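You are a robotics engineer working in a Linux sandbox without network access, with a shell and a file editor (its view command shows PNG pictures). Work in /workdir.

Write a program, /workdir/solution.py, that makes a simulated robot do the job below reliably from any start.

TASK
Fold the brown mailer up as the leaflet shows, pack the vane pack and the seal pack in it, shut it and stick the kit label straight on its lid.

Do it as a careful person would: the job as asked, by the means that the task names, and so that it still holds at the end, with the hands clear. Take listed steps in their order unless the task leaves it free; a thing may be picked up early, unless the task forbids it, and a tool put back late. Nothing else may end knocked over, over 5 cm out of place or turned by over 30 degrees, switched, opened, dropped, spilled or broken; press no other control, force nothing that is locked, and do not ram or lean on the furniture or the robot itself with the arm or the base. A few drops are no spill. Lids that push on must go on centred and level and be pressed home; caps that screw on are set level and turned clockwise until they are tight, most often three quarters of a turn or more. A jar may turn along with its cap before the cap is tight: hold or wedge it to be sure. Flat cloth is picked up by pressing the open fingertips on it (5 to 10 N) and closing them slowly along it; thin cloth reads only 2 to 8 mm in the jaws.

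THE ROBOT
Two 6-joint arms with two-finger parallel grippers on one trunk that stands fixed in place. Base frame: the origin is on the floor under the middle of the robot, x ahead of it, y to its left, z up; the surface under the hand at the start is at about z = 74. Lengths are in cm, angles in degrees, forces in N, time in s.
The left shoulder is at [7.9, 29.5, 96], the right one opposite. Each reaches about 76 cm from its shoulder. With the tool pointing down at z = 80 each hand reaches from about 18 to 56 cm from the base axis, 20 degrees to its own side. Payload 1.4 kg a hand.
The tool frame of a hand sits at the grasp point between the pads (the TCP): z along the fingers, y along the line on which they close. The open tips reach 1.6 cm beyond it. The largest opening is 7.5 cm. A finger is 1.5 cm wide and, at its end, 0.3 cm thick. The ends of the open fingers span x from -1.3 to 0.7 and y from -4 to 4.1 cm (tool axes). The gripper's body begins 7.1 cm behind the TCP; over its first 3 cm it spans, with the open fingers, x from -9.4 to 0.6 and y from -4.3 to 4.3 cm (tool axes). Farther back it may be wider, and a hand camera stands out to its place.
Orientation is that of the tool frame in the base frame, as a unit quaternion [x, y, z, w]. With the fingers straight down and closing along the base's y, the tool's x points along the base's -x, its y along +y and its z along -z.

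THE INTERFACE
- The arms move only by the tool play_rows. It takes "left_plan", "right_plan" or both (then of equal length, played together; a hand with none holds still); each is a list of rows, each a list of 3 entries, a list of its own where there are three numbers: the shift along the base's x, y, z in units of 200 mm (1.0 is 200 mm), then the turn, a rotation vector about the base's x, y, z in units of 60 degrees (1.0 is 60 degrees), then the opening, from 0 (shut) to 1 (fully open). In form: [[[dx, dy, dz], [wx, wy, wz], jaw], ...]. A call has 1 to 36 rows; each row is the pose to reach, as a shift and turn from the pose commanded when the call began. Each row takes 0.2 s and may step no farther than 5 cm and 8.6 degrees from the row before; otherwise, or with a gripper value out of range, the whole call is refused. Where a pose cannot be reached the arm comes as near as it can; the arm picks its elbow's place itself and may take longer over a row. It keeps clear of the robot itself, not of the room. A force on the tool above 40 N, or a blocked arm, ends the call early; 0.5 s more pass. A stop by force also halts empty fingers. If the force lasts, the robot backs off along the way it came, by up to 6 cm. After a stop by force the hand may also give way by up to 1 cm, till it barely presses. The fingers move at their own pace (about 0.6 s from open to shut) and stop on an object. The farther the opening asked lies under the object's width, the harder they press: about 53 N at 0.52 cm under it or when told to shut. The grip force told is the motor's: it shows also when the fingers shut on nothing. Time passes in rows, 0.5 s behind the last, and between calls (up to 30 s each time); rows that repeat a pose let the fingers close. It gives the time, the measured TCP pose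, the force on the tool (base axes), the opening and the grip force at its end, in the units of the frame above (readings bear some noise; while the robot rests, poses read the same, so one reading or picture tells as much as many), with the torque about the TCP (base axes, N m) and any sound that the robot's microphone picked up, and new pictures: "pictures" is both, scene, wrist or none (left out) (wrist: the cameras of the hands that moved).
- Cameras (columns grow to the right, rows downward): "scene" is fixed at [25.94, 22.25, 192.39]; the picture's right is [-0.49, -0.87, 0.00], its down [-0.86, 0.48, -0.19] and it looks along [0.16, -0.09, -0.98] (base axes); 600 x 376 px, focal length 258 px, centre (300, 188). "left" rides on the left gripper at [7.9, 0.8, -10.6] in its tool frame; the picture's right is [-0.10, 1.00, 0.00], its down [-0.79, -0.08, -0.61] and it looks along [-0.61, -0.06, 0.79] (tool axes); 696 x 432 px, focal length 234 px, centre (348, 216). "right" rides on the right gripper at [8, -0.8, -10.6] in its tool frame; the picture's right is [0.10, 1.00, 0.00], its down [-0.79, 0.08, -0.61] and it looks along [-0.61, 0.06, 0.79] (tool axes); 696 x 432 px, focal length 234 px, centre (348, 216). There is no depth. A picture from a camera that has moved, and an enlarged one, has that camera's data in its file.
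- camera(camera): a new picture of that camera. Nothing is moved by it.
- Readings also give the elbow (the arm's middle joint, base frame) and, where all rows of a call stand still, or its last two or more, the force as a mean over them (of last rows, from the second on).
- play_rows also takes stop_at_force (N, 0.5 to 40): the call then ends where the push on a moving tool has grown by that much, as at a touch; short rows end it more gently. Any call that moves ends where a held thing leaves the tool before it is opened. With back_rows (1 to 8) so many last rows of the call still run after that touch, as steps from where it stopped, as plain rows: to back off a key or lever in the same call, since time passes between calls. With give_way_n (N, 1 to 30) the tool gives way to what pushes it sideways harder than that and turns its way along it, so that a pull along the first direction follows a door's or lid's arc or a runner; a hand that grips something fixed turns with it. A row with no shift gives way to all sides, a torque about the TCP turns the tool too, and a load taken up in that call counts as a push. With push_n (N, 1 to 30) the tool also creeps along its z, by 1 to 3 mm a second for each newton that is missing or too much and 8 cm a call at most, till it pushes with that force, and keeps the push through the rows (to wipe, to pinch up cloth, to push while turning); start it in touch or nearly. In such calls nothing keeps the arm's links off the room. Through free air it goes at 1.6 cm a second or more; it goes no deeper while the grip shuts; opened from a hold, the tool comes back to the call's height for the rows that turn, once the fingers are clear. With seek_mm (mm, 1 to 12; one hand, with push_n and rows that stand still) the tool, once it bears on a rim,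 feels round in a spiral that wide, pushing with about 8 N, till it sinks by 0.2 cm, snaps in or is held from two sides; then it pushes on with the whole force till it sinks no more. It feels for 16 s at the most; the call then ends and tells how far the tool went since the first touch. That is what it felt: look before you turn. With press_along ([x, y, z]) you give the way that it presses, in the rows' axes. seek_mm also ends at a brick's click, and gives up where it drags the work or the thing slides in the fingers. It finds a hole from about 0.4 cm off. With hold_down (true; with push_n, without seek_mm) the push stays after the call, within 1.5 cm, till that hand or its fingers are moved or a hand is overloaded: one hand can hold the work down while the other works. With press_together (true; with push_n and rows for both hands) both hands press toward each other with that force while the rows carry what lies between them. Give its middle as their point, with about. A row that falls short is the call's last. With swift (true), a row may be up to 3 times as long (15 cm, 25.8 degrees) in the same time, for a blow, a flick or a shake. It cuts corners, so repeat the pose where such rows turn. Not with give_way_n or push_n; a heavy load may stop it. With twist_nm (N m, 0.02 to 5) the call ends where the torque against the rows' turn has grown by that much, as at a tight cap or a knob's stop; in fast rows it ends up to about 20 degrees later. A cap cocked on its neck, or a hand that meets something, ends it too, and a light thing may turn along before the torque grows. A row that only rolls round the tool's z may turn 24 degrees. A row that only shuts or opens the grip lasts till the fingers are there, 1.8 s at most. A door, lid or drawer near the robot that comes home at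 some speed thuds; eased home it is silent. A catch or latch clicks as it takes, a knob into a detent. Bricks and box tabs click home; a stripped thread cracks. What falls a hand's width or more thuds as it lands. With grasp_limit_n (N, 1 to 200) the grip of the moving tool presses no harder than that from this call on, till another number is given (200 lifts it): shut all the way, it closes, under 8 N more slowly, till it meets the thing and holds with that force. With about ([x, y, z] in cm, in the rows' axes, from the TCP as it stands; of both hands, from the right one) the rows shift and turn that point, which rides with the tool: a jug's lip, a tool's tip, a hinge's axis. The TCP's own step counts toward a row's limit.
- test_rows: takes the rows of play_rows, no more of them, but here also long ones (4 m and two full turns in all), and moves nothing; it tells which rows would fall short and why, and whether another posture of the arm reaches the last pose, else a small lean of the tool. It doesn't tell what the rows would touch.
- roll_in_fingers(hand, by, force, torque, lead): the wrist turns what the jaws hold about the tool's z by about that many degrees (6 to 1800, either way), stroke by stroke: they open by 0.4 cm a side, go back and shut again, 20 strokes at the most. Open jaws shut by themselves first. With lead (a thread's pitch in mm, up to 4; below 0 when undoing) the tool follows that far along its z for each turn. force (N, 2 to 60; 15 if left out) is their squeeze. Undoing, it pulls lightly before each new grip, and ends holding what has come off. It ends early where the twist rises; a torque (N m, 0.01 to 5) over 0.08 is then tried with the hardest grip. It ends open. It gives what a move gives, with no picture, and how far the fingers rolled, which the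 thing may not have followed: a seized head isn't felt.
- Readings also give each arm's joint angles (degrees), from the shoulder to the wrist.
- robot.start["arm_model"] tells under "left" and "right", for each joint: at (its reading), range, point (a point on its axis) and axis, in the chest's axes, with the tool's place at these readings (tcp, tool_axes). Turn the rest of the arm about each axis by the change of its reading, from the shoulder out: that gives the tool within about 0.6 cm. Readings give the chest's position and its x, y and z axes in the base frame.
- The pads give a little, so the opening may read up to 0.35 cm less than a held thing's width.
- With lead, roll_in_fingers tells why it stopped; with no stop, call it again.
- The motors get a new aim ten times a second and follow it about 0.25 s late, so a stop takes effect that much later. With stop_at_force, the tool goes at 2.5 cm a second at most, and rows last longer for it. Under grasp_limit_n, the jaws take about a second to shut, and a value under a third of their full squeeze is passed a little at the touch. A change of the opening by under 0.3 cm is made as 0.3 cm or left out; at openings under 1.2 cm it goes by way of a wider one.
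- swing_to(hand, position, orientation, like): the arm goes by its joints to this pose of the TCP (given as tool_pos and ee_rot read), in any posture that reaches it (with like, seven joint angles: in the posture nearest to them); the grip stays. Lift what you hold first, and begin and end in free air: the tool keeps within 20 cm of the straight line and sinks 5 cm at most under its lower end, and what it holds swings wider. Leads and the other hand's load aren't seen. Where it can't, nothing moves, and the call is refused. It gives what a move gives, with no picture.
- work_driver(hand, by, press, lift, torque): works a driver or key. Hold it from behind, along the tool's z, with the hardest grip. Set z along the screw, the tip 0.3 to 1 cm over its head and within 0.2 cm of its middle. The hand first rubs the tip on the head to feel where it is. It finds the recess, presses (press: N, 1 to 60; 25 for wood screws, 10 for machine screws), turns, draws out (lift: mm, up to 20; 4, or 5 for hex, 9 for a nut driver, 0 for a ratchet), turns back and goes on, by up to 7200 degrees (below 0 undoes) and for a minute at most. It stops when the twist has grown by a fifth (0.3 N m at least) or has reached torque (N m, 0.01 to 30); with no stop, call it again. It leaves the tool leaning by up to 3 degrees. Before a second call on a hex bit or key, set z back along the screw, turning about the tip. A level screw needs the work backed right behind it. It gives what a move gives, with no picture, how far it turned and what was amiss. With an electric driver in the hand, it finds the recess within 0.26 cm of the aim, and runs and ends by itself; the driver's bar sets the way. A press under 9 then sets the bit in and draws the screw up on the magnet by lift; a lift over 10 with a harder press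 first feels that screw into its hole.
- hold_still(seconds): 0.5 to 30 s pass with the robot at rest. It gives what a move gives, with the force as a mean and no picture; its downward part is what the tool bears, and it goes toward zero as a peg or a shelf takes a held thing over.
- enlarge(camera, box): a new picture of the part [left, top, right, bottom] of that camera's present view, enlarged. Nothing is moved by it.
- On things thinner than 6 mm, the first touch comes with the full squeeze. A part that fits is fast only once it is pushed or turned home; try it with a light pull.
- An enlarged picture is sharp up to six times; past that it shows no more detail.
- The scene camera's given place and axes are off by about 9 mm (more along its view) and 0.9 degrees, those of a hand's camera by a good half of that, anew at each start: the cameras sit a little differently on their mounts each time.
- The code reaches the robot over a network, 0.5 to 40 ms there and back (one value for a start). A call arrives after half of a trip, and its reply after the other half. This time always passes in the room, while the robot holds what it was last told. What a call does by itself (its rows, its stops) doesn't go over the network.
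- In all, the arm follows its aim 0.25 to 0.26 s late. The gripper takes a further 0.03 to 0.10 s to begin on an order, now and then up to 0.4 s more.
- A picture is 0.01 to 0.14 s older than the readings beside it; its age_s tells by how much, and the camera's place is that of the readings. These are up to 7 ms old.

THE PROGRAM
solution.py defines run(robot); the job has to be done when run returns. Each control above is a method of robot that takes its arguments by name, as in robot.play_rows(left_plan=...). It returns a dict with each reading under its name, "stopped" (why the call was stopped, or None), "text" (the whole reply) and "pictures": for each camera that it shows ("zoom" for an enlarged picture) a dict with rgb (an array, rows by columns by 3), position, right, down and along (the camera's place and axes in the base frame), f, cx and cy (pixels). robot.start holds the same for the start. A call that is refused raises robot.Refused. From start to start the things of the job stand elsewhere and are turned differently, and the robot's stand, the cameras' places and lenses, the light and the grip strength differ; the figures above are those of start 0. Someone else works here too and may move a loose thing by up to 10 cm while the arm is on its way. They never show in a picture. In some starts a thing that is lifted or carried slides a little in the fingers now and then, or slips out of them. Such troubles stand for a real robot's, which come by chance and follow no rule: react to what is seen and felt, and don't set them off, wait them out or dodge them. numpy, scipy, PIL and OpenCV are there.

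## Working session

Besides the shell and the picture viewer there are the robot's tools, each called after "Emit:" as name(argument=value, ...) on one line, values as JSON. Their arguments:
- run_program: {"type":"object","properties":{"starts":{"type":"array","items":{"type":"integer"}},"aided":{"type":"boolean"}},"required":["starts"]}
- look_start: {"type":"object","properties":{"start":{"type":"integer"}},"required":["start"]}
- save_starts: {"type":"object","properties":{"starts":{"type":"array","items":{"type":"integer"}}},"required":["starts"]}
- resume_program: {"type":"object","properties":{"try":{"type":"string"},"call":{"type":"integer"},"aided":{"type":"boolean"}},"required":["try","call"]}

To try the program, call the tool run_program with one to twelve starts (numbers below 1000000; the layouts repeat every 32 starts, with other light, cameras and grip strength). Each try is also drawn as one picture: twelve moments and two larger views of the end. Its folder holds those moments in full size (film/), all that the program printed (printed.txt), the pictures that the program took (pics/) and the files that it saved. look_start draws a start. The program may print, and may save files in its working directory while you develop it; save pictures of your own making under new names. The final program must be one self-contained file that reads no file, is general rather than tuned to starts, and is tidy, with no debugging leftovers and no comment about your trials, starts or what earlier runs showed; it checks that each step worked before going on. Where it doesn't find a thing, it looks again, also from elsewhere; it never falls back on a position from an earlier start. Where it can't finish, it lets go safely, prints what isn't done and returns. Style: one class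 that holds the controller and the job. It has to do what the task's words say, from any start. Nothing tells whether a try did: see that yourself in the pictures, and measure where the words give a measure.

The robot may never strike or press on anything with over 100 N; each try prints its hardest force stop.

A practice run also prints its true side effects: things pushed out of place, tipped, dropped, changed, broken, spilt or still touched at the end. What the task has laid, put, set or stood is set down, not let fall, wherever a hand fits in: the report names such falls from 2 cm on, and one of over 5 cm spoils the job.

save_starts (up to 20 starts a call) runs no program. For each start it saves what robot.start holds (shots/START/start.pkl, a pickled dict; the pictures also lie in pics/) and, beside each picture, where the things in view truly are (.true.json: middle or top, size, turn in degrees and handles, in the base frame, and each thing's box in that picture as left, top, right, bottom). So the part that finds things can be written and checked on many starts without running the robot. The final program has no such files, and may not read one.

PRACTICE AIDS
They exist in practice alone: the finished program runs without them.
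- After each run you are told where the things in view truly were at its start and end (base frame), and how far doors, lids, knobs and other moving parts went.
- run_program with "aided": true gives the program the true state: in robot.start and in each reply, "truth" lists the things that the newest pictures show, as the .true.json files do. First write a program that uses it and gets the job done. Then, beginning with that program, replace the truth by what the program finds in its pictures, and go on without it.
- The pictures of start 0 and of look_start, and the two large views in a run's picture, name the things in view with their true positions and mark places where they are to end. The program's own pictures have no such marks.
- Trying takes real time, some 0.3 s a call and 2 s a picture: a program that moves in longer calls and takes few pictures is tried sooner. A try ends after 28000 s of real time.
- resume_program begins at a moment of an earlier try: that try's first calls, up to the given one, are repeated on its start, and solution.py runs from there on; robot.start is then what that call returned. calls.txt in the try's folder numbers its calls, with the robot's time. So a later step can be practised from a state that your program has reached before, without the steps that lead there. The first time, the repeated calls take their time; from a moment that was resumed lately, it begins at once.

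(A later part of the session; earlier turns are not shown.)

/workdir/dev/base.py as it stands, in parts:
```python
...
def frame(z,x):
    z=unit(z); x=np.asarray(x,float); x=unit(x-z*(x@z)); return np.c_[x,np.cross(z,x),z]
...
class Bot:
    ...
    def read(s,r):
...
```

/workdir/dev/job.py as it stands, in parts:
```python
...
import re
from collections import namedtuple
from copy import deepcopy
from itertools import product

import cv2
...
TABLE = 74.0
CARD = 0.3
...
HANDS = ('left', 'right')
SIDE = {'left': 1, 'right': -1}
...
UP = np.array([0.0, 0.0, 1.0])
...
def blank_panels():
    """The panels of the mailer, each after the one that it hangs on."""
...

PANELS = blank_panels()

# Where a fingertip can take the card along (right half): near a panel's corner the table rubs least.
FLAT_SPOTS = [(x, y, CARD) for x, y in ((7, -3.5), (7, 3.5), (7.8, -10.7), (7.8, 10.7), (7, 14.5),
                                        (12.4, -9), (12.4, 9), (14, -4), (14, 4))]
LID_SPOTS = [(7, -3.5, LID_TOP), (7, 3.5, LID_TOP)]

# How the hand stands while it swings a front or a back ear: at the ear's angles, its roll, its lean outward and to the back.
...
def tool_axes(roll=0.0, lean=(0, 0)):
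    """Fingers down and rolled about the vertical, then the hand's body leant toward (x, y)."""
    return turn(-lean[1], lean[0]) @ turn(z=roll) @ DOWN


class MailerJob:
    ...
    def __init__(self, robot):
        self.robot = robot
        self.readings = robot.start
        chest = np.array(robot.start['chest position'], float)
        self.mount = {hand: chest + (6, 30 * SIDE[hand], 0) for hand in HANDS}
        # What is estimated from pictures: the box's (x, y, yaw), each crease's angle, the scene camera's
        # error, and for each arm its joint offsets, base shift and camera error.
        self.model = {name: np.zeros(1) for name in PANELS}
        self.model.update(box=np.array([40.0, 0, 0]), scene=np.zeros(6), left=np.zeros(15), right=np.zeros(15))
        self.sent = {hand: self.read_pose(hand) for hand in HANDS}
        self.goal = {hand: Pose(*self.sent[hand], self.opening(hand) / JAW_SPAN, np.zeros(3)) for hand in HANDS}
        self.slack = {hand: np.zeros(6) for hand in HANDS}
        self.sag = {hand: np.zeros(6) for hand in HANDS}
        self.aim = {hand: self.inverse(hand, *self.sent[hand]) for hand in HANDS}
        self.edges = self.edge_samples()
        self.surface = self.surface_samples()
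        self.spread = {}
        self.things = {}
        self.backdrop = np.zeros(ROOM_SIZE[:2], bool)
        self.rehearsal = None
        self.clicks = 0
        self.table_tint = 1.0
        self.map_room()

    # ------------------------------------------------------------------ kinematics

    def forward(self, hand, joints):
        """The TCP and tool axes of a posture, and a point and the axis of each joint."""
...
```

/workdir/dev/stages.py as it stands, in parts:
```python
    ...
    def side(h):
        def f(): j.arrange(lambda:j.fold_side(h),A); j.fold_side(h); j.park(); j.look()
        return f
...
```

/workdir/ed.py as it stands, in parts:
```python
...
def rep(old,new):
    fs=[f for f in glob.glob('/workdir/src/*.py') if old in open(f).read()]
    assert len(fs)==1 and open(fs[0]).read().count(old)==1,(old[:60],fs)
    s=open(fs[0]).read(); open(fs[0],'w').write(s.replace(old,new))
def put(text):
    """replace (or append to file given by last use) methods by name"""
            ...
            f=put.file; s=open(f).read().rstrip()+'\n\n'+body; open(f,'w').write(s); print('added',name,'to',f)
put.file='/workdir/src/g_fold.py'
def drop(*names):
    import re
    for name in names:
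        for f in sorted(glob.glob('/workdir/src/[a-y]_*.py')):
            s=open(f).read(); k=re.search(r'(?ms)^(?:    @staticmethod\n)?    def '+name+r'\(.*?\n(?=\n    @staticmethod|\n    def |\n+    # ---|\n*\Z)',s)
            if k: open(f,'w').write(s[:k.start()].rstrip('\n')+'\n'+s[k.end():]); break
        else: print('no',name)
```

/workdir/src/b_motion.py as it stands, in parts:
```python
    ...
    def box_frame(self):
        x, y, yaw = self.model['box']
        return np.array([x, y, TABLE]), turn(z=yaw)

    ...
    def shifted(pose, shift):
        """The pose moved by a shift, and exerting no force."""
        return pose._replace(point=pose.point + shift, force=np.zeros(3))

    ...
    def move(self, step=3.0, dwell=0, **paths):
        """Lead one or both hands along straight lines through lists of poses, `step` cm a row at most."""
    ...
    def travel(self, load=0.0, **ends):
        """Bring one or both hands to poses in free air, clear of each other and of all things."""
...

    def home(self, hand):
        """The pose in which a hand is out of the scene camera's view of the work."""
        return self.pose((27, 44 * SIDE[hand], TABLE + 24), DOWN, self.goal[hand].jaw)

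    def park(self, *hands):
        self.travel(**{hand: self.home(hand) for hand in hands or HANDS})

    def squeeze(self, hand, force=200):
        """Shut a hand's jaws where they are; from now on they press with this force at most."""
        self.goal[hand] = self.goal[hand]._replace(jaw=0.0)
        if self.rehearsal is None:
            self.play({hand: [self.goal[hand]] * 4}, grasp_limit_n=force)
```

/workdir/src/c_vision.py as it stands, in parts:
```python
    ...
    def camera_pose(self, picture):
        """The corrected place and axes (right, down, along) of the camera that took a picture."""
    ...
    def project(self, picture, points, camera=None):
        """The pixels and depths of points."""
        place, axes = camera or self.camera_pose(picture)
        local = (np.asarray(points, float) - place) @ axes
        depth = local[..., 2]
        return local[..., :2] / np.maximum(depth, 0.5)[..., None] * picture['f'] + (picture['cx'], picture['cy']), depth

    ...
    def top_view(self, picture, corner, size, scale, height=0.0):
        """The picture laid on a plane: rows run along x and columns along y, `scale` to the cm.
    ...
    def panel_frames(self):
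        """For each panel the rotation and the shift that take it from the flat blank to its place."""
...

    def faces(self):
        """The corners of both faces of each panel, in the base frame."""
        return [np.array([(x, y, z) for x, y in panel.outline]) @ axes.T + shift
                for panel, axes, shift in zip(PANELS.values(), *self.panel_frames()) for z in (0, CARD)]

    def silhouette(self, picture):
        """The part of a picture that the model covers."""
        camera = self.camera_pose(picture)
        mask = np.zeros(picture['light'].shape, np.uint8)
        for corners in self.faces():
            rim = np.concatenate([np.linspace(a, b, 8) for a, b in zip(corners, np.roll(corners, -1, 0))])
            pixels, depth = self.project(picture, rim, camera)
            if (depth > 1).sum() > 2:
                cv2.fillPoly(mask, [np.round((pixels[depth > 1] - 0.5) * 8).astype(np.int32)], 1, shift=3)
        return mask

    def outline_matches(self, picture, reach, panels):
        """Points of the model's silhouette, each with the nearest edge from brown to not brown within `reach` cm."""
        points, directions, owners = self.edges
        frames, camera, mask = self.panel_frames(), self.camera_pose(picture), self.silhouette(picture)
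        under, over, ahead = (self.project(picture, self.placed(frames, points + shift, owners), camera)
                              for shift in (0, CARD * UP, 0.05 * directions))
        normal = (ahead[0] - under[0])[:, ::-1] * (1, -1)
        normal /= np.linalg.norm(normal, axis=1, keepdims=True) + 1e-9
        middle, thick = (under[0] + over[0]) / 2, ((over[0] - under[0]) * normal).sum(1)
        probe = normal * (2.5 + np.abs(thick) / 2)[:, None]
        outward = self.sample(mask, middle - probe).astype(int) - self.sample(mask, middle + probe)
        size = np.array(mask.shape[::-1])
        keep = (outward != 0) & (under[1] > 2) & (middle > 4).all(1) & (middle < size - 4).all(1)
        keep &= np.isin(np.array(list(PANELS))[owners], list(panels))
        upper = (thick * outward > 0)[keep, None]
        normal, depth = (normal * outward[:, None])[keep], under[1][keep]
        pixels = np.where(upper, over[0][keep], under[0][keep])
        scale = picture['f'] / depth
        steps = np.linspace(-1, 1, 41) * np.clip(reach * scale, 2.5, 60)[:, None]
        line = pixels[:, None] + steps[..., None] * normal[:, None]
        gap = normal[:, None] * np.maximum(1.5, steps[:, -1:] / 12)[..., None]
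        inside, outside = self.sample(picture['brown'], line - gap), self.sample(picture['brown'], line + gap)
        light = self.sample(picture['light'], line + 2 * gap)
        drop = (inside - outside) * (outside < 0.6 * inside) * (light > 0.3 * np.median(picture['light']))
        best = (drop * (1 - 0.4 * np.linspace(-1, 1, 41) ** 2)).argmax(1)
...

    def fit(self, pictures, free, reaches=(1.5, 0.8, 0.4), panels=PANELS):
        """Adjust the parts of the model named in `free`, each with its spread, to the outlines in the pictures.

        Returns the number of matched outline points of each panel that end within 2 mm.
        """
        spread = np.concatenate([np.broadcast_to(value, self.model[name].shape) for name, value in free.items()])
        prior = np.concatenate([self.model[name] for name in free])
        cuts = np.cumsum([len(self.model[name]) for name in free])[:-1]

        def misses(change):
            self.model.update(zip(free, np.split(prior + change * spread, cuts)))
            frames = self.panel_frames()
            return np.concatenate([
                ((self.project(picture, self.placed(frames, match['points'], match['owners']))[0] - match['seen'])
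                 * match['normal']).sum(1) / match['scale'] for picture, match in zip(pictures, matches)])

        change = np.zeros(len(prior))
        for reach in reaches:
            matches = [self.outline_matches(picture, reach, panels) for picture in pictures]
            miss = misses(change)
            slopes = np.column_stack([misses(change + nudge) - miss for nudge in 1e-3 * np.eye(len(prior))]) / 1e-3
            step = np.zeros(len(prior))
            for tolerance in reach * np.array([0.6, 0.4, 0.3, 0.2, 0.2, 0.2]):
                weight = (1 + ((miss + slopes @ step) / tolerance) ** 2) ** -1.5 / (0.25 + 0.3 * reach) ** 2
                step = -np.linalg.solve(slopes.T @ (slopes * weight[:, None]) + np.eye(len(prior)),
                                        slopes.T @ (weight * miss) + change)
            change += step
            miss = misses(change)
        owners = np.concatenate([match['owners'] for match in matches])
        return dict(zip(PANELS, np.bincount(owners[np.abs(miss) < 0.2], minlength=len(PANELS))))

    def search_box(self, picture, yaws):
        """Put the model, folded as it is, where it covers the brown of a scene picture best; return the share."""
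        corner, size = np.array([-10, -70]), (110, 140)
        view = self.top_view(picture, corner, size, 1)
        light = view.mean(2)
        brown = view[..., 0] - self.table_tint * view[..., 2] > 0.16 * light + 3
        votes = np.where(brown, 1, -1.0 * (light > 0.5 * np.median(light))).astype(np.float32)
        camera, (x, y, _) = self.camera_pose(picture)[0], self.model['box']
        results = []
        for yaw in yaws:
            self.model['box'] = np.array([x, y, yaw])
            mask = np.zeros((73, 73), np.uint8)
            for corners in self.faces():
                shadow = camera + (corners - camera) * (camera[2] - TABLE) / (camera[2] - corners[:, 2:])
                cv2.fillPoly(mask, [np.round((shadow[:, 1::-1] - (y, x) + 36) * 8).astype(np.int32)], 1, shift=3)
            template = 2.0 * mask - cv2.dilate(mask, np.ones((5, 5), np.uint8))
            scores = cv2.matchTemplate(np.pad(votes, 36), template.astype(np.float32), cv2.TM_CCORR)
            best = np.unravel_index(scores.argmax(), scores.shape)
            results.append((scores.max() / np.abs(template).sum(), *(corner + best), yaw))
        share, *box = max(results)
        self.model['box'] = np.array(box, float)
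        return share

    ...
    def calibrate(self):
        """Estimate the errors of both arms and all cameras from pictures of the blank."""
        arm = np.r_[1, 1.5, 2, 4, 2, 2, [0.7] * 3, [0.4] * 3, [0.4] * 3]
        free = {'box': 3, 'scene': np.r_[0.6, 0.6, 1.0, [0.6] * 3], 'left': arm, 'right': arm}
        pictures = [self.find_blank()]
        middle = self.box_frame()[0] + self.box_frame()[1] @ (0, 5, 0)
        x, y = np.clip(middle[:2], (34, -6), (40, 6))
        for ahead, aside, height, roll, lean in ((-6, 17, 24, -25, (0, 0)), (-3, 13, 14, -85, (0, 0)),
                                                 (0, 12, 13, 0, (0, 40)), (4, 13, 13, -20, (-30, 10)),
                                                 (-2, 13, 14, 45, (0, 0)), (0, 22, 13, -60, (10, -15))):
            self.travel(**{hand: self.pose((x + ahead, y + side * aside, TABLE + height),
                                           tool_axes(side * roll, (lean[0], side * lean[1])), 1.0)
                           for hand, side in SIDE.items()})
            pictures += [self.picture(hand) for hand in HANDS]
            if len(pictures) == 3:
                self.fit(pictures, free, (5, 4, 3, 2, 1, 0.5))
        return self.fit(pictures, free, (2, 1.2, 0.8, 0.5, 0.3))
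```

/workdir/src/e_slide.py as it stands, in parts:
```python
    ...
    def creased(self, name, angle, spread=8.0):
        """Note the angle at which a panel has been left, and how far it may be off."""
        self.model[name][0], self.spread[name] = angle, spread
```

View /workdir/m.png

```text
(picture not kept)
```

```bash
cd /workdir; grep -l -i "thud\|left the tool" runs/*/out.txt; for r in $(grep -l -i "left the tool" runs/*/out.txt); do grep -n -i -B3 -A6 "left the tool" $r | cut -c1-220 | head -24; ls $(dirname $r); cat $(dirname $r)/printed.txt | tail -5 | cut -c1-300; done
```

```text
runs/077_start5/out.txt
runs/079_start5/out.txt
runs/081_start5/out.txt
runs/082_start5/out.txt
runs/083_start5/out.txt
runs/086_start5/out.txt
runs/087_start5/out.txt
runs/088_start5/out.txt
9-   grip 8.0
10-516 #309 w1.5 lo=90 lt=83 li=83 lfe=91 lbe=90 box [41.8, -4.2] -92.0 tilt 0 l [-8.29  0.57  3.45] want [-9.2  0.   2.5] F [-1.5   0.41  1.6 ] w 1.76
11-   grip 27.0
12:   >> stopped in row 3 (left hand): the held thing left the tool; the commanded pose is now the measured one
13:EXC RuntimeError('a move was cut short (stopped in row 3 (left hand): the held thing left the tool; the commanded pose is now the measured one)') [('experiment', 1393), ('push', 1197), ('move', 295), ('play', 311)]
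14-real 82 cpu 2
calls.txt
ck_140.pkl
film
film.png
out.txt
pics
printed.txt
solution.py
z_140.png
z_w1.8.png
1:   >> stopped in row 6 (left hand): the held thing left the tool; the commanded pose is now the measured one
2-510 #298 in lo=89 lt=86 li=80 lfe=90 lbe=89 box [41.9, -4.2] -91.0 tilt 0 l [-8.12  0.04  1.58] want [-8.8  0.   1.3] F [-2.3   0.12  3.4 ] w 2.33
3-   grip 1.3
4:   >> stopped in row 1 (left hand): the held thing left the tool; the commanded pose is now the measured one
5-514 #303 s200 lo=90 lt=68 li=112 lfe=90 lbe=90 box [41.9, -4.0] -91.0 tilt 0 l [-8.9   0.03  1.4 ] want [-9.3  0.   1.3] F [-1.29  1.01  2.5 ] w 0.84
6-   grip 58.9
7-518 #309 open lo=89 lt=74 li=95 lfe=90 lbe=90 box [41.9, -4.0] -91.0 tilt 0 l [-9.21  0.03  1.4 ] want [-9.3  0.   1.5] F [ 1.71  1.08 -0.5 ] w 3.06
8-   grip 0.8
9-527 #320 top5 lo=58 lt=50 li=68 lfe=100 lbe=108 box [41.9, -4.0] -91.0 tilt 0 l [-7.18  0.5   7.03] want [-7.95 -0.    5.36] F [-3.11 -1.27 10.4 ] w 0.0
10-   grip 41.5
calls.txt
film
film.png
out.txt
pics
printed.txt
solution.py
z_1.png
z_off.png
z_open.png
z_s200.png
1:   >> stopped in row 7 (left hand): the held thing left the tool; the commanded pose is now the measured one
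2:   >> stopped in row 2 (left hand): the held thing left the tool; the commanded pose is now the measured one
3-513 #300 w1.3 grip 4.9 lo=90 lt=70 li=108 box [41.9, -4.2] -91.0 tilt 0 l [-8.81  0.25  1.93] want [-9.2  0.   1.4] F [1.21 0.89 2.6 ] w 1.12
4-515 #303 w2.0 grip 0.1 lo=90 lt=70 li=108 box [41.9, -4.2] -91.0 tilt 0 l [-8.79  0.22  1.92] want [-9.2  0.   1.4] F [-1.1   0.11  0.5 ] w 2.02
5-517 #306 w1.15 grip 1.5 lo=90 lt=70 li=108 box [41.9, -4.2] -91.0 tilt 0 l [-8.81  0.25  1.91] want [-9.2  0.   1.4] F [0.41 0.6  1.2 ] w 1.17
6-520 #309 w2.0 grip 0.1 lo=90 lt=70 li=108 box [41.9, -4.2] -91.0 tilt 0 l [-8.78  0.22  1.89] want [-9.2  0.   1.4] F [-0.1  0.3  1. ] w 1.96
7:   >> stopped in row 2 (left hand): the held thing left the tool; the commanded pose is now the measured one
8-523 #313 w1.05 grip 1.5 lo=90 lt=78 li=101 box [41.9, -4.1] -91.0 tilt 0 l [-8.94  0.21  1.89] want [-9.2  0.   1.4] F [-0.39  0.6   0.4 ] w 1.03
9-526 #316 w2.0 grip 0.0 lo=90 lt=78 li=101 box [41.9, -4.1] -91.0 tilt 0 l [-8.76  0.17  1.82] want [-9.2  0.   1.4] F [0.61 0.89 0.8 ] w 2.05
10-528 #319 w0.95 grip 4.4 lo=90 lt=80 li=101 box [41.9, -4.1] -91.0 tilt 0 l [-8.99  0.11  1.82] want [-9.2  0.   1.4] F [-1.21 -0.89  1.6 ] w 0.95
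11-531 #322 w2.0 grip 0.1 lo=90 lt=79 li=100 box [41.9, -4.1] -91.0 tilt 0 l [-8.99  0.1   1.82] want [-9.2  0.   1.4] F [-1.39  0.71  0.9 ] w 1.96
12-   >> heard: click, click
13-533 #325 w0.8 grip 12.4 lo=90 lt=80 li=100 box [41.9, -4.1] -91.0 tilt 0 l [-8.98  0.13  1.83] want [-9.2  0.   1.4] F [-0.49  0.9   0.7 ] w 0.92
calls.txt
film
film.png
out.txt
pics
printed.txt
solution.py
5-484 #277 47 front=90 back=89? flap=12? lfe=78 lbe=87 lo=15 lt=14 li=13 rfe=-15 rbe=-18 box [41.4, -3.7] -90.0 tilt 0 l [-21.33  -0.03   6.26] want [-21.3    0.     6.66] F [-1.98  2.82 -0.4 ] w 0.0
6-492 #281 curled front=89 back=89 flap=12? lfe=79 lbe=87? lo=2 lt=42 rfe=-15 rbe=-18 box [41.4, -3.7] -90.0 tilt 0 l [-23.19   0.25   1.22] want [-23.17  -0.     1.25] F [-0.61 -0.7   2.1 ] w 0.0
7-503 #284 rolled front=89 back=86 flap=12? lfe=91 lbe=90 lo=90 lt=98 li=62 rfe=-15 rbe=-18? box [41.8, -4.1] -92.0 tilt 0 l [-8.03  0.13  1.87] want [-8.6  0.   1.3] F [0.71 1.69 4.7 ] w 2.71
8:   >> stopped in row 4 (left hand): the held thing left the tool; the commanded pose is now the measured one
9-   >> heard: click, click
10-512 #292 pinched front=89 back=88 flap=12? lfe=90 lbe=90 lo=90 lt=82 li=98 rfe=-15 rbe=-18? box [41.8, -4.0] -91.0 tilt 0 l [-9.24  0.09  1.47] want [-9.4 -0.   1.4] F [0.51 0.9  0.5 ] w 0.99
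11-520 #296 pressed front=89 back=88? flap=12? lfe=90 lbe=90 lo=90 lt=89 li=90 rfe=-15 rbe=-18? box [41.8, -3.9] -91.0 tilt 0 l [-8.19 -0.04  8.1 ] want [-8.25 -0.    8.06] F [ 0.21  0.8  -2.  ] w 0.0
12-530 #303 side front=89? back=88? flap=12? lfe=90? lbe=90? lo=90? lt=89? li=90? rfe=-15 rbe=-18 box [41.8, -3.9] -90.0 tilt 0
13-[ 41.55  -3.9  -90.18]
14-CHECKPOINT left call 304 clock 531.0
calls.txt
ck_left.pkl
ck_right.pkl
film
film.png
out.txt
pics
printed.txt
solution.py
6-626 #347 47 front=90 back=89? flap=12? lfe=90 lbe=90 lo=90 lt=89 li=90 rfe=84 rbe=86 ro=14 rt=13 ri=12 box [41.5, 10.0] -89.0 tilt 0 r [21.49 -0.38  5.88] want [21.3  -0.    6.66] F [ 2.04  3.68 -1.6 ] w 0.0
7-633 #351 curled front=90 back=89 flap=12? lfe=90 lbe=90 lo=90 lt=89 li=90 rfe=84? rbe=86? rt=43 box [41.4, 10.0] -89.0 tilt 0 r [23.33 -0.39  1.02] want [23.17  0.    1.25] F [0.52 1.49 1.9 ] w 0.0
8-644 #354 rolled front=90 back=89? flap=12? lfe=90 lbe=90 lo=90 lt=89 li=90 rfe=90 rbe=90 ro=89 rt=97 ri=65 box [41.7, 10.7] -87.0 tilt 0 r [ 7.68 -0.19  1.78] want [ 8.6 -0.   1.3] F [-3.26  4.43  2.6 ] w 2.66
9:   >> stopped in row 4 (right hand): the held thing left the tool; the commanded pose is now the measured one
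10:   >> stopped in row 3 (right hand): the held thing left the tool; the commanded pose is now the measured one
11:   >> stopped in row 3 (right hand): the held thing left the tool; the commanded pose is now the measured one
12-656 #364 pinched front=90 back=89? flap=12? lfe=90 lbe=90 lo=90 lt=89 li=90 rfe=90 rbe=90 ro=90 rt=78 ri=101 box [41.7, 10.5] -88.0 tilt 0 r [8.77 0.13 1.99] want [ 9.4 -0.   1.4] F [-4.16  4.14 -0.4 ] w 1.03
13-   >> heard: click, click
14-664 #368 pressed front=90 back=89? flap=12? lfe=90 lbe=90? lo=90 lt=89 li=90 rfe=90 rbe=90 ro=90 rt=84 ri=95 box [41.7, 10.5] -88.0 tilt 0 r [ 7.91 -0.36  8.27] want [ 8.25 -0.    8.06] F [-0.8   0.21 -2.  ] w 0.0
15-673 #375 side front=90 back=89? flap=12 lfe=90 lbe=90 lo=90 lt=89 li=90 rfe=90? rbe=90? ro=90? rt=84? ri=95? box [41.6, 10.4] -89.0 tilt 0
16-[ 41.35   9.78 -88.49]
17-CHECKPOINT right call 376 clock 674.2
calls.txt
ck_right.pkl
film
film.png
out.txt
pics
printed.txt
solution.py
30-475 #257 47 front=90 back=90? flap=23? lfe=92 lbe=88 lo=15 lt=14 li=13 rfe=-28 rbe=-20 box [41.3, -4.0] -90.0 tilt 0 l [-21.41   0.15   6.24] want [-21.3    0.     6.66] F [-2.18  1.53 -0.6 ] w 0.0
31-483 #261 curled front=90 back=90 flap=23? lfe=92? lbe=88? lo=3 lt=41 rfe=-28 rbe=-20 box [41.3, -3.9] -90.0 tilt 0 l [-23.56  -0.07   1.29] want [-23.17   0.     1.25] F [-0.47  2.21 -2.5 ] w 0.0
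32-494 #264 rolled front=90 back=87 flap=23? lfe=92 lbe=90 lo=90 lt=94 li=68 rfe=-28 rbe=-20? box [41.5, -4.3] -91.0 tilt 0 l [-8.18  0.3   1.8 ] want [-8.6 -0.   1.3] F [1.76 5.08 3.5 ] w 2.57
33:   >> stopped in row 4 (left hand): the held thing left the tool; the commanded pose is now the measured one
34:   >> stopped in row 3 (left hand): the held thing left the tool; the commanded pose is now the measured one
35:   >> stopped in row 2 (left hand): the held thing left the tool; the commanded pose is now the measured one
36-505 #274 pinched front=90 back=87 flap=23? lfe=90 lbe=90 lo=90 lt=69 li=109 rfe=-28 rbe=-20? box [41.6, -4.2] -91.0 tilt 0 l [-9.2   0.37  1.72] want [-9.4  0.   1.4] F [-0.8   0.21  1.6 ] w 1.08
37-513 #278 pressed front=90 back=87? flap=23? lfe=89 lbe=87 lo=51 lt=53 li=62 rfe=-28 rbe=-20? box [41.6, -4.2] -91.0 tilt 0 l [-8.2   0.08  8.02] want [-8.25  0.    8.06] F [0.23 2.5  0.1 ] w 0.0
38-522 #285 == left flap=23? lo=51? lt=53 li=62 rfe=-28 rbe=-20 box [41.5, -4.0] -90.0 tilt 0
39-model [ 41.37  -4.12 -90.4 ] {'flap': 32, 'lid': -7, 'rbe': -23, 'rfe': -14}
40-CHECKPOINT left call 286 clock 523.2
41-place [ 41.  10. -90.] 2.287083487540123
calls.txt
ck_A.pkl
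ck_back.pkl
ck_front.pkl
ck_left.pkl
film
film.png
out.txt
pics
printed.txt
solution.py
5-472 #255 caught front=90 back=90 flap=23? lfe=89 lbe=85 rfe=-28 rbe=-20 box [41.5, -4.1] -91.0 tilt 0 l [-23.    -0.19   0.12] want [-23.6    0.     0.23] F [-7.63 -2.62 -1.3 ] w 0.0
6-475 #257 47 front=90 back=90? flap=23? lfe=89 lbe=85 lo=16 lt=13 li=12 rfe=-28 rbe=-20 box [41.6, -4.1] -91.0 tilt 0 l [-21.27  -0.06   6.2 ] want [-21.3    0.     6.66] F [-3.66 -5.46 -0.4 ] w 0.0
7-483 #261 curled front=90 back=90 flap=23? lfe=89? lbe=85? lo=3 lt=39 rfe=-28 rbe=-20 box [41.6, -4.1] -91.0 tilt 0 l [-23.54  -0.18   1.32] want [-23.17   0.     1.25] F [ 0.47 -2.61  2.9 ] w 0.0
8:   >> stopped in row 31 (left hand): the held thing left the tool; the commanded pose is now the measured one
9-495 #265 rolled front=90 back=87 flap=23? lfe=90 lbe=90 lo=90 lt=83 li=80 rfe=-28 rbe=-20? box [41.7, -4.2] -91.0 tilt 0 l [-8.06  0.23  1.59] want [-8.6  0.   1.3] F [-1.8   0.42  4.2 ] w 2.62
10:   >> stopped in row 4 (left hand): the held thing left the tool; the commanded pose is now the measured one
11-498 #268 1.2 front=89 back=87 flap=23? lfe=90 lbe=90 lo=90 lt=70 li=108 rfe=-28 rbe=-20? box [41.7, -4.1] -90.0 tilt 0 l [-9.05  0.3   1.69] want [-9.3  0.   1.4] F [ 1.02  1.99 -1.7 ] w 1.23
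12-501 #270 0.95 front=89 back=87 flap=23? lfe=90 lbe=90 lo=90 lt=70 li=110 rfe=-28 rbe=-20? box [41.7, -4.1] -90.0 tilt 0 l [-9.26 -0.01  2.56] want [-9.43  0.    2.7 ] F [ 1.62  2.18 -1.7 ] w 0.95
13-   >> heard: click, click
14-502 #272 dragged front=89 back=88 flap=23? lfe=90 lbe=90 lo=90 lt=83 li=98 rfe=-28 rbe=-20? box [41.7, -4.1] -90.0 tilt 0 l [-9.2  -0.43  0.77] want [-9.43  0.    1.2 ] F [0.91 0.79 7.3 ] w 0.95
15-510 #276 pressed front=89 back=88? flap=23? lfe=90 lbe=90 lo=90 lt=86 li=93 rfe=-28 rbe=-20? box [41.7, -4.1] -90.0 tilt 0 l [-7.92 -0.14  8.18] want [-8.25 -0.    8.06] F [ 1.12  1.69 -3.6 ] w 0.0
16-519 #283 == left flap=23? rfe=-28 rbe=-20 box [41.5, -4.0] -90.0 tilt 0
--
24-617 #327 47 back=89? flap=23? rfe=84 rbe=89 rw=-1? ro=14 rt=13 ri=12 box [41.2, 10.5] -89.0 tilt 0 r [21.39 -0.05  5.84] want [21.3  -0.    6.66] F [ 1.52  2.29 -0.3 ] w 0.0
25-625 #331 curled back=89 flap=23? rfe=84 rbe=89? rw=-1? rt=44 box [41.1, 10.5] -89.0 tilt 0 r [23.2  -0.07  0.85] want [23.17 -0.    1.25] F [-1.03 -4.49  3.2 ] w 0.0
26-636 #334 rolled back=89 flap=23? rfe=90 rbe=90 rw=-1? ro=89 rt=98 ri=64 box [41.1, 11.0] -88.0 tilt 0 r [7.55 0.04 1.77] want [ 8.6 -0.   1.3] F [ 2.38 -3.12  4.7 ] w 2.68
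27:   >> stopped in row 4 (right hand): the held thing left the tool; the commanded pose is now the measured one
28-638 #337 1.2 back=89 flap=23? rfe=90 rbe=90 rw=-1? ro=90 rt=69 ri=109 box [41.1, 11.0] -88.0 tilt 0 r [8.5  0.54 2.1 ] want [ 9.3 -0.   1.4] F [ 1.09 -1.31  0.8 ] w 1.32
29-641 #339 0.95 back=89? flap=23? rfe=90 rbe=90 rw=-1 ro=90 rt=76 ri=104 box [41.1, 11.0] -89.0 tilt 0 r [8.71 0.33 2.73] want [ 9.42 -0.    2.7 ] F [-1.99  1.81 -0.8 ] w 0.97
30-   >> heard: click, click
31-643 #341 dragged back=89 flap=23? rfe=90 rbe=90 rw=-1? ro=90 rt=84 ri=97 box [41.1, 10.9] -89.0 tilt 0 r [ 8.8  -0.13  0.7 ] want [ 9.42 -0.    1.2 ] F [-1.8   0.11  8.3 ] w 0.97
32-651 #345 pressed back=89? flap=23? rfe=90 rbe=90 rw=-1 ro=90 rt=91 ri=89 box [41.1, 10.9] -89.0 tilt 0 r [7.87 0.4  8.23] want [ 8.25 -0.    8.06] F [-0.19  1.1  -2.3 ] w 0.0
33-660 #352 == right lid=-1 flap=23 rw=-1? box [40.9, 10.7] -89.0 tilt 0
calls.txt
ck_left.pkl
ck_right.pkl
film
film.png
out.txt
pics
printed.txt
solution.py
1-vane pack [ 3.53 -0.71  1.2 ] -179.0 0
2-   >> heard: thud
3:   >> stopped in row 1 (left hand): the held thing left the tool; the commanded pose is now the measured one
4-seal pack [-5.34 -0.58  1.1 ] 0.0 0
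5-755 #427 == packed lid=-2 flap=23 rw=-1? box [41.3, 10.6] -89.0 tilt 0
6-model [ 41.07  10.57 -89.06] {'flap': 28, 'lid': -3}
7-CHECKPOINT packed call 428 clock 756.0
8-770 #434 60 lid=5 flap=37 rw=-1 box [41.2, 10.6] -89.0 tilt 0 l [-2.96  6.08 21.71] want [-3.    5.48 21.18] F [-0.14  3.5   2.2 ] w 5.5
9-772 #436 105 lid=34 flap=15 rw=-1 box [41.2, 10.6] -89.0 tilt 0 l [-3.87  2.38 16.24] want [-3.    4.67 17.97] F [-1.21 -0.88  7.8 ] w 5.52
calls.txt
ck_flap.pkl
ck_packed.pkl
ck_shut.pkl
ck_wings.pkl
film
film.png
out.txt
pics
printed.txt
solution.py
```

```bash
cd /workdir && cp -r src /tmp/src_096 && cat > /tmp/e.py <<'EOF'
from ed import *
# ---- head
rep("from collections import namedtuple\n","from collections import namedtuple\nfrom contextlib import suppress\n")
rep("from itertools import product\n","from functools import partial\nfrom itertools import product\n")
rep("PANELS = blank_panels()\n",'''PANELS = blank_panels()

# Points round the lower and the upper face of each panel, equally many for each.
RIMS = np.array([[np.concatenate([np.linspace((*a, z), (*b, z), 6) for a, b in zip(corners, corners[1:] + corners[:1])])
                  for corners in ((panel.outline + panel.outline[-1:] * 4)[:8] for panel in PANELS.values())]
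                 for z in (0, CARD)])
''')
rep("        self.clicks = 0\n","        self.clicks = 0\n        self.pried = set()\n        self.packed = {}\n        self.put_back = None\n        self.last_look = None\n        self.troubles = (RuntimeError, robot.Refused)\n")
# ---- motion
drop('squeeze')
put.file='/workdir/src/b_motion.py'
put('''
    def home(self, hand):
        """The pose in which a hand is out of the scene camera's view of the work, and sees it from the side."""
        return self.pose((29, 42 * SIDE[hand], TABLE + 23), tool_axes(0, (0, 32 * SIDE[hand])), self.goal[hand].jaw)

    def withdraw(self, hand, distance):
        """Draw a hand back along its fingers."""
        pose = self.goal[hand]
        self.move(step=2, **{hand: [self.shifted(pose, 0), self.shifted(pose, -distance * pose.axes[:, 2])]})

    def check(self, condition, trouble):
        """Break off the present step unless a condition holds."""
        if not condition and self.rehearsal is None:
            raise RuntimeError(trouble)
''')
# ---- vision
put.file='/workdir/src/c_vision.py'
put('''
    def faces(self):
        """Points round both faces of each panel, in the base frame."""
        axes, shifts = self.panel_frames()
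        return (RIMS @ axes.transpose(0, 2, 1) + shifts[:, None]).reshape(-1, *RIMS.shape[2:])

    def silhouette(self, picture, camera=None):
        """The part of a picture that the model covers."""
        mask = np.zeros(picture['light'].shape, np.uint8)
        pixels, depths = self.project(picture, self.faces(), camera)
        for rim, ahead in zip(np.round((pixels - 0.5) * 8).astype(np.int32), depths > 1):
            if ahead.any():
                cv2.fillPoly(mask, [rim[ahead]], 1, shift=3)
        return mask

    def votes(self, colour):
        """1 where an image is brown, -1 where it is clearly not, and 0 where it is too dark to tell."""
        light = colour.mean(2)
        brown = colour[..., 0] - self.table_tint * colour[..., 2] > 0.16 * light + 3
        return np.where(brown, 1, -1.0 * (light > 0.5 * np.median(light))).astype(np.float32)

    def pixels_per_cm(self, picture):
        return picture['f'] / np.linalg.norm(self.camera_pose(picture)[0] - self.box_frame()[0] - 5 * UP)

    def judge(self, pictures):
        """A function that tells how many cm2 more of brown than of other things the model covers in the pictures."""
        views = []
        for picture in pictures:
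            votes, scale = self.votes(picture['colour']), self.pixels_per_cm(picture)
            doubt = np.ones((2 * round((0.7 if picture['hand'] else 0.3) * scale) + 1,) * 2, np.uint8)
            sure = cv2.erode(votes, doubt) == cv2.dilate(votes, doubt)
            views.append((picture, self.camera_pose(picture), votes * sure / np.float32(scale ** 2)))
        return lambda: sum(cv2.mean(votes, mask)[0] * cv2.countNonZero(mask) for votes, mask in
                           ((votes, self.silhouette(picture, camera)) for picture, camera, votes in views))

    def search_panels(self, agreement):
        """Turn the one loose panel that explains the pictures clearly better at another angle; return whether one does."""
        options = [(agreement() + 3, '', 0)]
        for name in list(PANELS)[1:]:
            old = self.model[name][0]
            for angle in range(-40, 131, 10) if self.spread.get(name, 9) > 1 else ():
                self.model[name][0] = angle
                if self.faces()[..., 2].min() > TABLE - 0.7:
                    options.append((agreement() - 0.06 * abs(angle - old), name, angle))
            self.model[name][0] = old
        _, name, angle = max(options)
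        if name:
            print('scan', name, self.model[name][0].round(), angle, round(max(options)[0] - options[0][0], 1))  # debug
            self.creased(name, angle)
        return bool(name)

    def locate(self, picture):
        """Fit the box's place to a scene picture, also if it is far from where it should be."""
        agreement, options = self.judge([picture]), []
        for bonus in (8, 0):
            if not bonus:
                self.search_box(picture, self.model['box'][2] + np.arange(-48, 49, 4))
            self.fit([picture], {'box': (2, 2, 5)}, (2.5, 1.2, 0.6))
            options.append((agreement() + bonus, *self.model['box']))
        self.model['box'] = np.array(max(options)[1:])

    def refit(self, pictures):
        """Fit the box's place and the angles of its loose panels; the hands' cameras may be a little off for it."""
        arms = {hand: self.model[hand] for hand in HANDS}
        self.fit(pictures, dict(self.spread, box=(2, 2, 5), **dict.fromkeys(HANDS, np.r_[np.zeros(12), 0.7, 0.7, 0.7])),
                 (1.5, 1.0, 0.5, 0.3))
        self.model.update(arms)

    def look(self):
        """Park the hands, and find from above and from both sides where the mailer is and how it is folded."""
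        self.park()
        middle = self.box_frame()[0]
        pictures = [self.picture('scene', middle, 66)] + [self.picture(hand) for hand in HANDS]
        for _ in range(5):
            self.locate(pictures[0])
            if not self.search_panels(self.judge(pictures)):
                break
        self.refit(pictures)
        self.last_look = middle, (self.votes(pictures[0]['colour']) > 0) | self.silhouette(pictures[0])
        self.pictures = pictures  # debug

    def approach(self, **ends):
        """Travel to poses at the mailer, and make sure that it has not been moved since the last look."""
        self.travel(**ends)
        if self.rehearsal is None and self.last_look:
            (middle, brown), self.last_look = self.last_look, None
            picture = self.picture('scene', middle, 66)
            scale = self.pixels_per_cm(picture)
            stray = (self.votes(picture['colour']) > 0) & (distance_transform_edt(brown == 0) > 0.6 * scale)
            stray = cv2.morphologyEx(stray.astype(np.uint8), cv2.MORPH_OPEN, np.ones((3, 3), np.uint8))
            self.check(stray.sum() < 8 * scale ** 2, 'the mailer has been moved')

    def find_blank(self):
        """Find the flat blank, and return a scene picture of it."""
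        picture = self.picture('scene')
        view = self.top_view(picture, (24, -50), (44, 110), 1).reshape(-1, 3)
        view = view[view.mean(1) > np.median(view.mean(1))]
        self.table_tint = float(np.median(view[:, 0] / view[:, 2]))
        self.check(any(self.search_box(self.picture(camera), range(-180, 180, 4)) > 0.45 for camera in ('scene', *HANDS)),
                   'the blank is not to be seen')
        picture = self.picture('scene', self.box_frame()[0] + self.box_frame()[1] @ (0, 7, 0), 62)
        self.fit([picture], {'box': (3, 3, 5)}, (2.5, 1.2, 0.6))
        return picture
''')
rep("""        view = self.top_view(picture, corner, size, 1)
        light = view.mean(2)
        brown = view[..., 0] - self.table_tint * view[..., 2] > 0.16 * light + 3
        votes = np.where(brown, 1, -1.0 * (light > 0.5 * np.median(light))).astype(np.float32)
""","""        votes = self.votes(self.top_view(picture, corner, size, 1))
""")
rep("""        pictures = [self.find_blank()]
""","""        self.model.update(box=np.array([40.0, 0, 0]), scene=np.zeros(6), left=np.zeros(15), right=np.zeros(15))
        pictures = [self.find_blank()]
""")
rep("""        return self.fit(pictures, free, (2, 1.2, 0.8, 0.5, 0.3))

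""","""        self.fit(pictures, free, (2, 1.2, 0.8, 0.5, 0.3))
        self.park()
        self.fit(pictures[:1], {'box': (2, 2, 5)}, (1.0, 0.5))
        before = self.model['box']
        self.locate(self.picture('scene', middle, 62))
        self.check(np.linalg.norm((self.model['box'] - before) * (1, 1, 0.3)) < 0.6, 'the blank has been moved')
""")
rep("""        Returns the number of matched outline points of each panel that end within 2 mm.
        \"\"\"
""","")
rep("each with its spread, to the outlines in the pictures.\n\n",'each with its spread, to the outlines in the pictures."""\n')
rep("""            miss = misses(change)
        owners = np.concatenate([match['owners'] for match in matches])
        return dict(zip(PANELS, np.bincount(owners[np.abs(miss) < 0.2], minlength=len(PANELS))))
""","""            misses(change)
""")
rep("def fit(self, pictures, free, reaches=(1.5, 0.8, 0.4), panels=PANELS):","def fit(self, pictures, free, reaches):")
rep("self.outline_matches(picture, reach, panels) for","self.outline_matches(picture, reach) for")
rep("def outline_matches(self, picture, reach, panels):","def outline_matches(self, picture, reach):")
rep("        keep &= np.isin(np.array(list(PANELS))[owners], list(panels))\n","")
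EOF
python - <<'EOF'
import re
s=open('/workdir/src/e_slide.py').read()
s=re.sub(r'(?ms)^    def look\(.*?(?=^    def card_points)','',s); open('/workdir/src/e_slide.py','w').write(s)
s=open('/workdir/src/g_fold.py').read()
s=re.sub(r'(?ms)^    def withdraw\(.*?(?=^    def hinge)','',s); open('/workdir/src/g_fold.py','w').write(s)
EOF
PYTHONPATH=. python /tmp/e.py; grep -n "def \|# ---" src/c_vision.py src/b_motion.py | cut -c1-110
```

```text
added withdraw to /workdir/src/b_motion.py
added check to /workdir/src/b_motion.py
added votes to /workdir/src/c_vision.py
added pixels_per_cm to /workdir/src/c_vision.py
added judge to /workdir/src/c_vision.py
added search_panels to /workdir/src/c_vision.py
added locate to /workdir/src/c_vision.py
added refit to /workdir/src/c_vision.py
added look to /workdir/src/c_vision.py
added approach to /workdir/src/c_vision.py
src/c_vision.py:1:    # ------------------------------------------------------------------ cameras
src/c_vision.py:3:    def picture(self, camera, around=None, width=60.0):
src/c_vision.py:17:    def prepared(self, camera, picture):
src/c_vision.py:24:    def camera_pose(self, picture):
src/c_vision.py:35:    def project(self, picture, points, camera=None):
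src/c_vision.py:43:    def sample(image, pixels):
src/c_vision.py:46:    def top_view(self, picture, corner, size, scale, height=0.0):
src/c_vision.py:57:    # ------------------------------------------------------------------ the model of the m
src/c_vision.py:60:    def edge_samples():
src/c_vision.py:74:    def surface_samples():
src/c_vision.py:81:    def panel_frames(self):
src/c_vision.py:95:    def placed(frames, points, owners):
src/c_vision.py:98:    def faces(self):
src/c_vision.py:103:    def silhouette(self, picture, camera=None):
src/c_vision.py:112:    def outline_matches(self, picture, reach):
src/c_vision.py:143:    def fit(self, pictures, free, reaches):
src/c_vision.py:149:        def misses(change):
src/c_vision.py:169:    def search_box(self, picture, yaws):
src/c_vision.py:189:    def find_blank(self):
src/c_vision.py:201:    def calibrate(self):
src/c_vision.py:224:    def votes(self, colour):
src/c_vision.py:230:    def pixels_per_cm(self, picture):
src/c_vision.py:233:    def judge(self, pictures):
src/c_vision.py:244:    def search_panels(self, agreement):
src/c_vision.py:260:    def locate(self, picture):
src/c_vision.py:270:    def refit(self, pictures):
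src/c_vision.py:277:    def look(self):
src/c_vision.py:290:    def approach(self, **ends):
src/b_motion.py:1:    # ------------------------------------------------------------------ kinematics
src/b_motion.py:3:    def forward(self, hand, joints):
src/b_motion.py:16:    def inverse(self, hand, point, axes):
src/b_motion.py:31:    def base_shift(self, hand):
src/b_motion.py:36:    def true_pose(self, hand, point, axes):
src/b_motion.py:41:    def posture(self, hand, pose):
src/b_motion.py:49:    def margin(self, hand, pose):
src/b_motion.py:54:    def balls(self, hand, pose):
src/b_motion.py:63:    def gap(first, second):
src/b_motion.py:67:    def ease(self, hand, pose, card=None):
src/b_motion.py:78:    # ------------------------------------------------------------------ readings and poses
src/b_motion.py:80:    def read_pose(self, hand):
src/b_motion.py:84:    def opening(self, hand):
src/b_motion.py:87:    def fingertip(self, hand):
src/b_motion.py:92:    def box_frame(self):
src/b_motion.py:96:    def in_box(self, point):
src/b_motion.py:101:    def pose(tip, axes, jaw=0.0, force=(0, 0, 0), on=(0, 0)):
src/b_motion.py:106:    def tip_of(pose):
src/b_motion.py:109:    def box_pose(self, tip, roll=0.0, lean=(0, 0), jaw=0.0, force=(0, 0, 0), on=(0, 0)):
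src/b_motion.py:114:    def carried(self, pose, box):
src/b_motion.py:121:    def shifted(pose, shift):
src/b_motion.py:125:    # ------------------------------------------------------------------ motion
src/b_motion.py:127:    def move(self, step=3.0, dwell=0, **paths):
src/b_motion.py:150:    def play(self, rows, **options):
src/b_motion.py:175:    def motor_aim(self, hand, pose):
src/b_motion.py:182:    def trim(self, *hands):
src/b_motion.py:192:    def spaced(self, aims):
src/b_motion.py:205:    def wait(self, seconds):
src/b_motion.py:209:    def take(self, reply):
src/b_motion.py:214:    def stand_where_stopped(self):
src/b_motion.py:220:    def route(self, hand, start, end, other, load=0.0):
src/b_motion.py:225:        def retreats(pose):
src/b_motion.py:233:        def leg(first, last):
src/b_motion.py:240:        def toll(pose):
src/b_motion.py:260:    def travel(self, load=0.0, **ends):
src/b_motion.py:283:    def home(self, hand):
src/b_motion.py:287:    def park(self, *hands):
src/b_motion.py:290:    def withdraw(self, hand, distance):
src/b_motion.py:295:    def check(self, condition, trouble):
```

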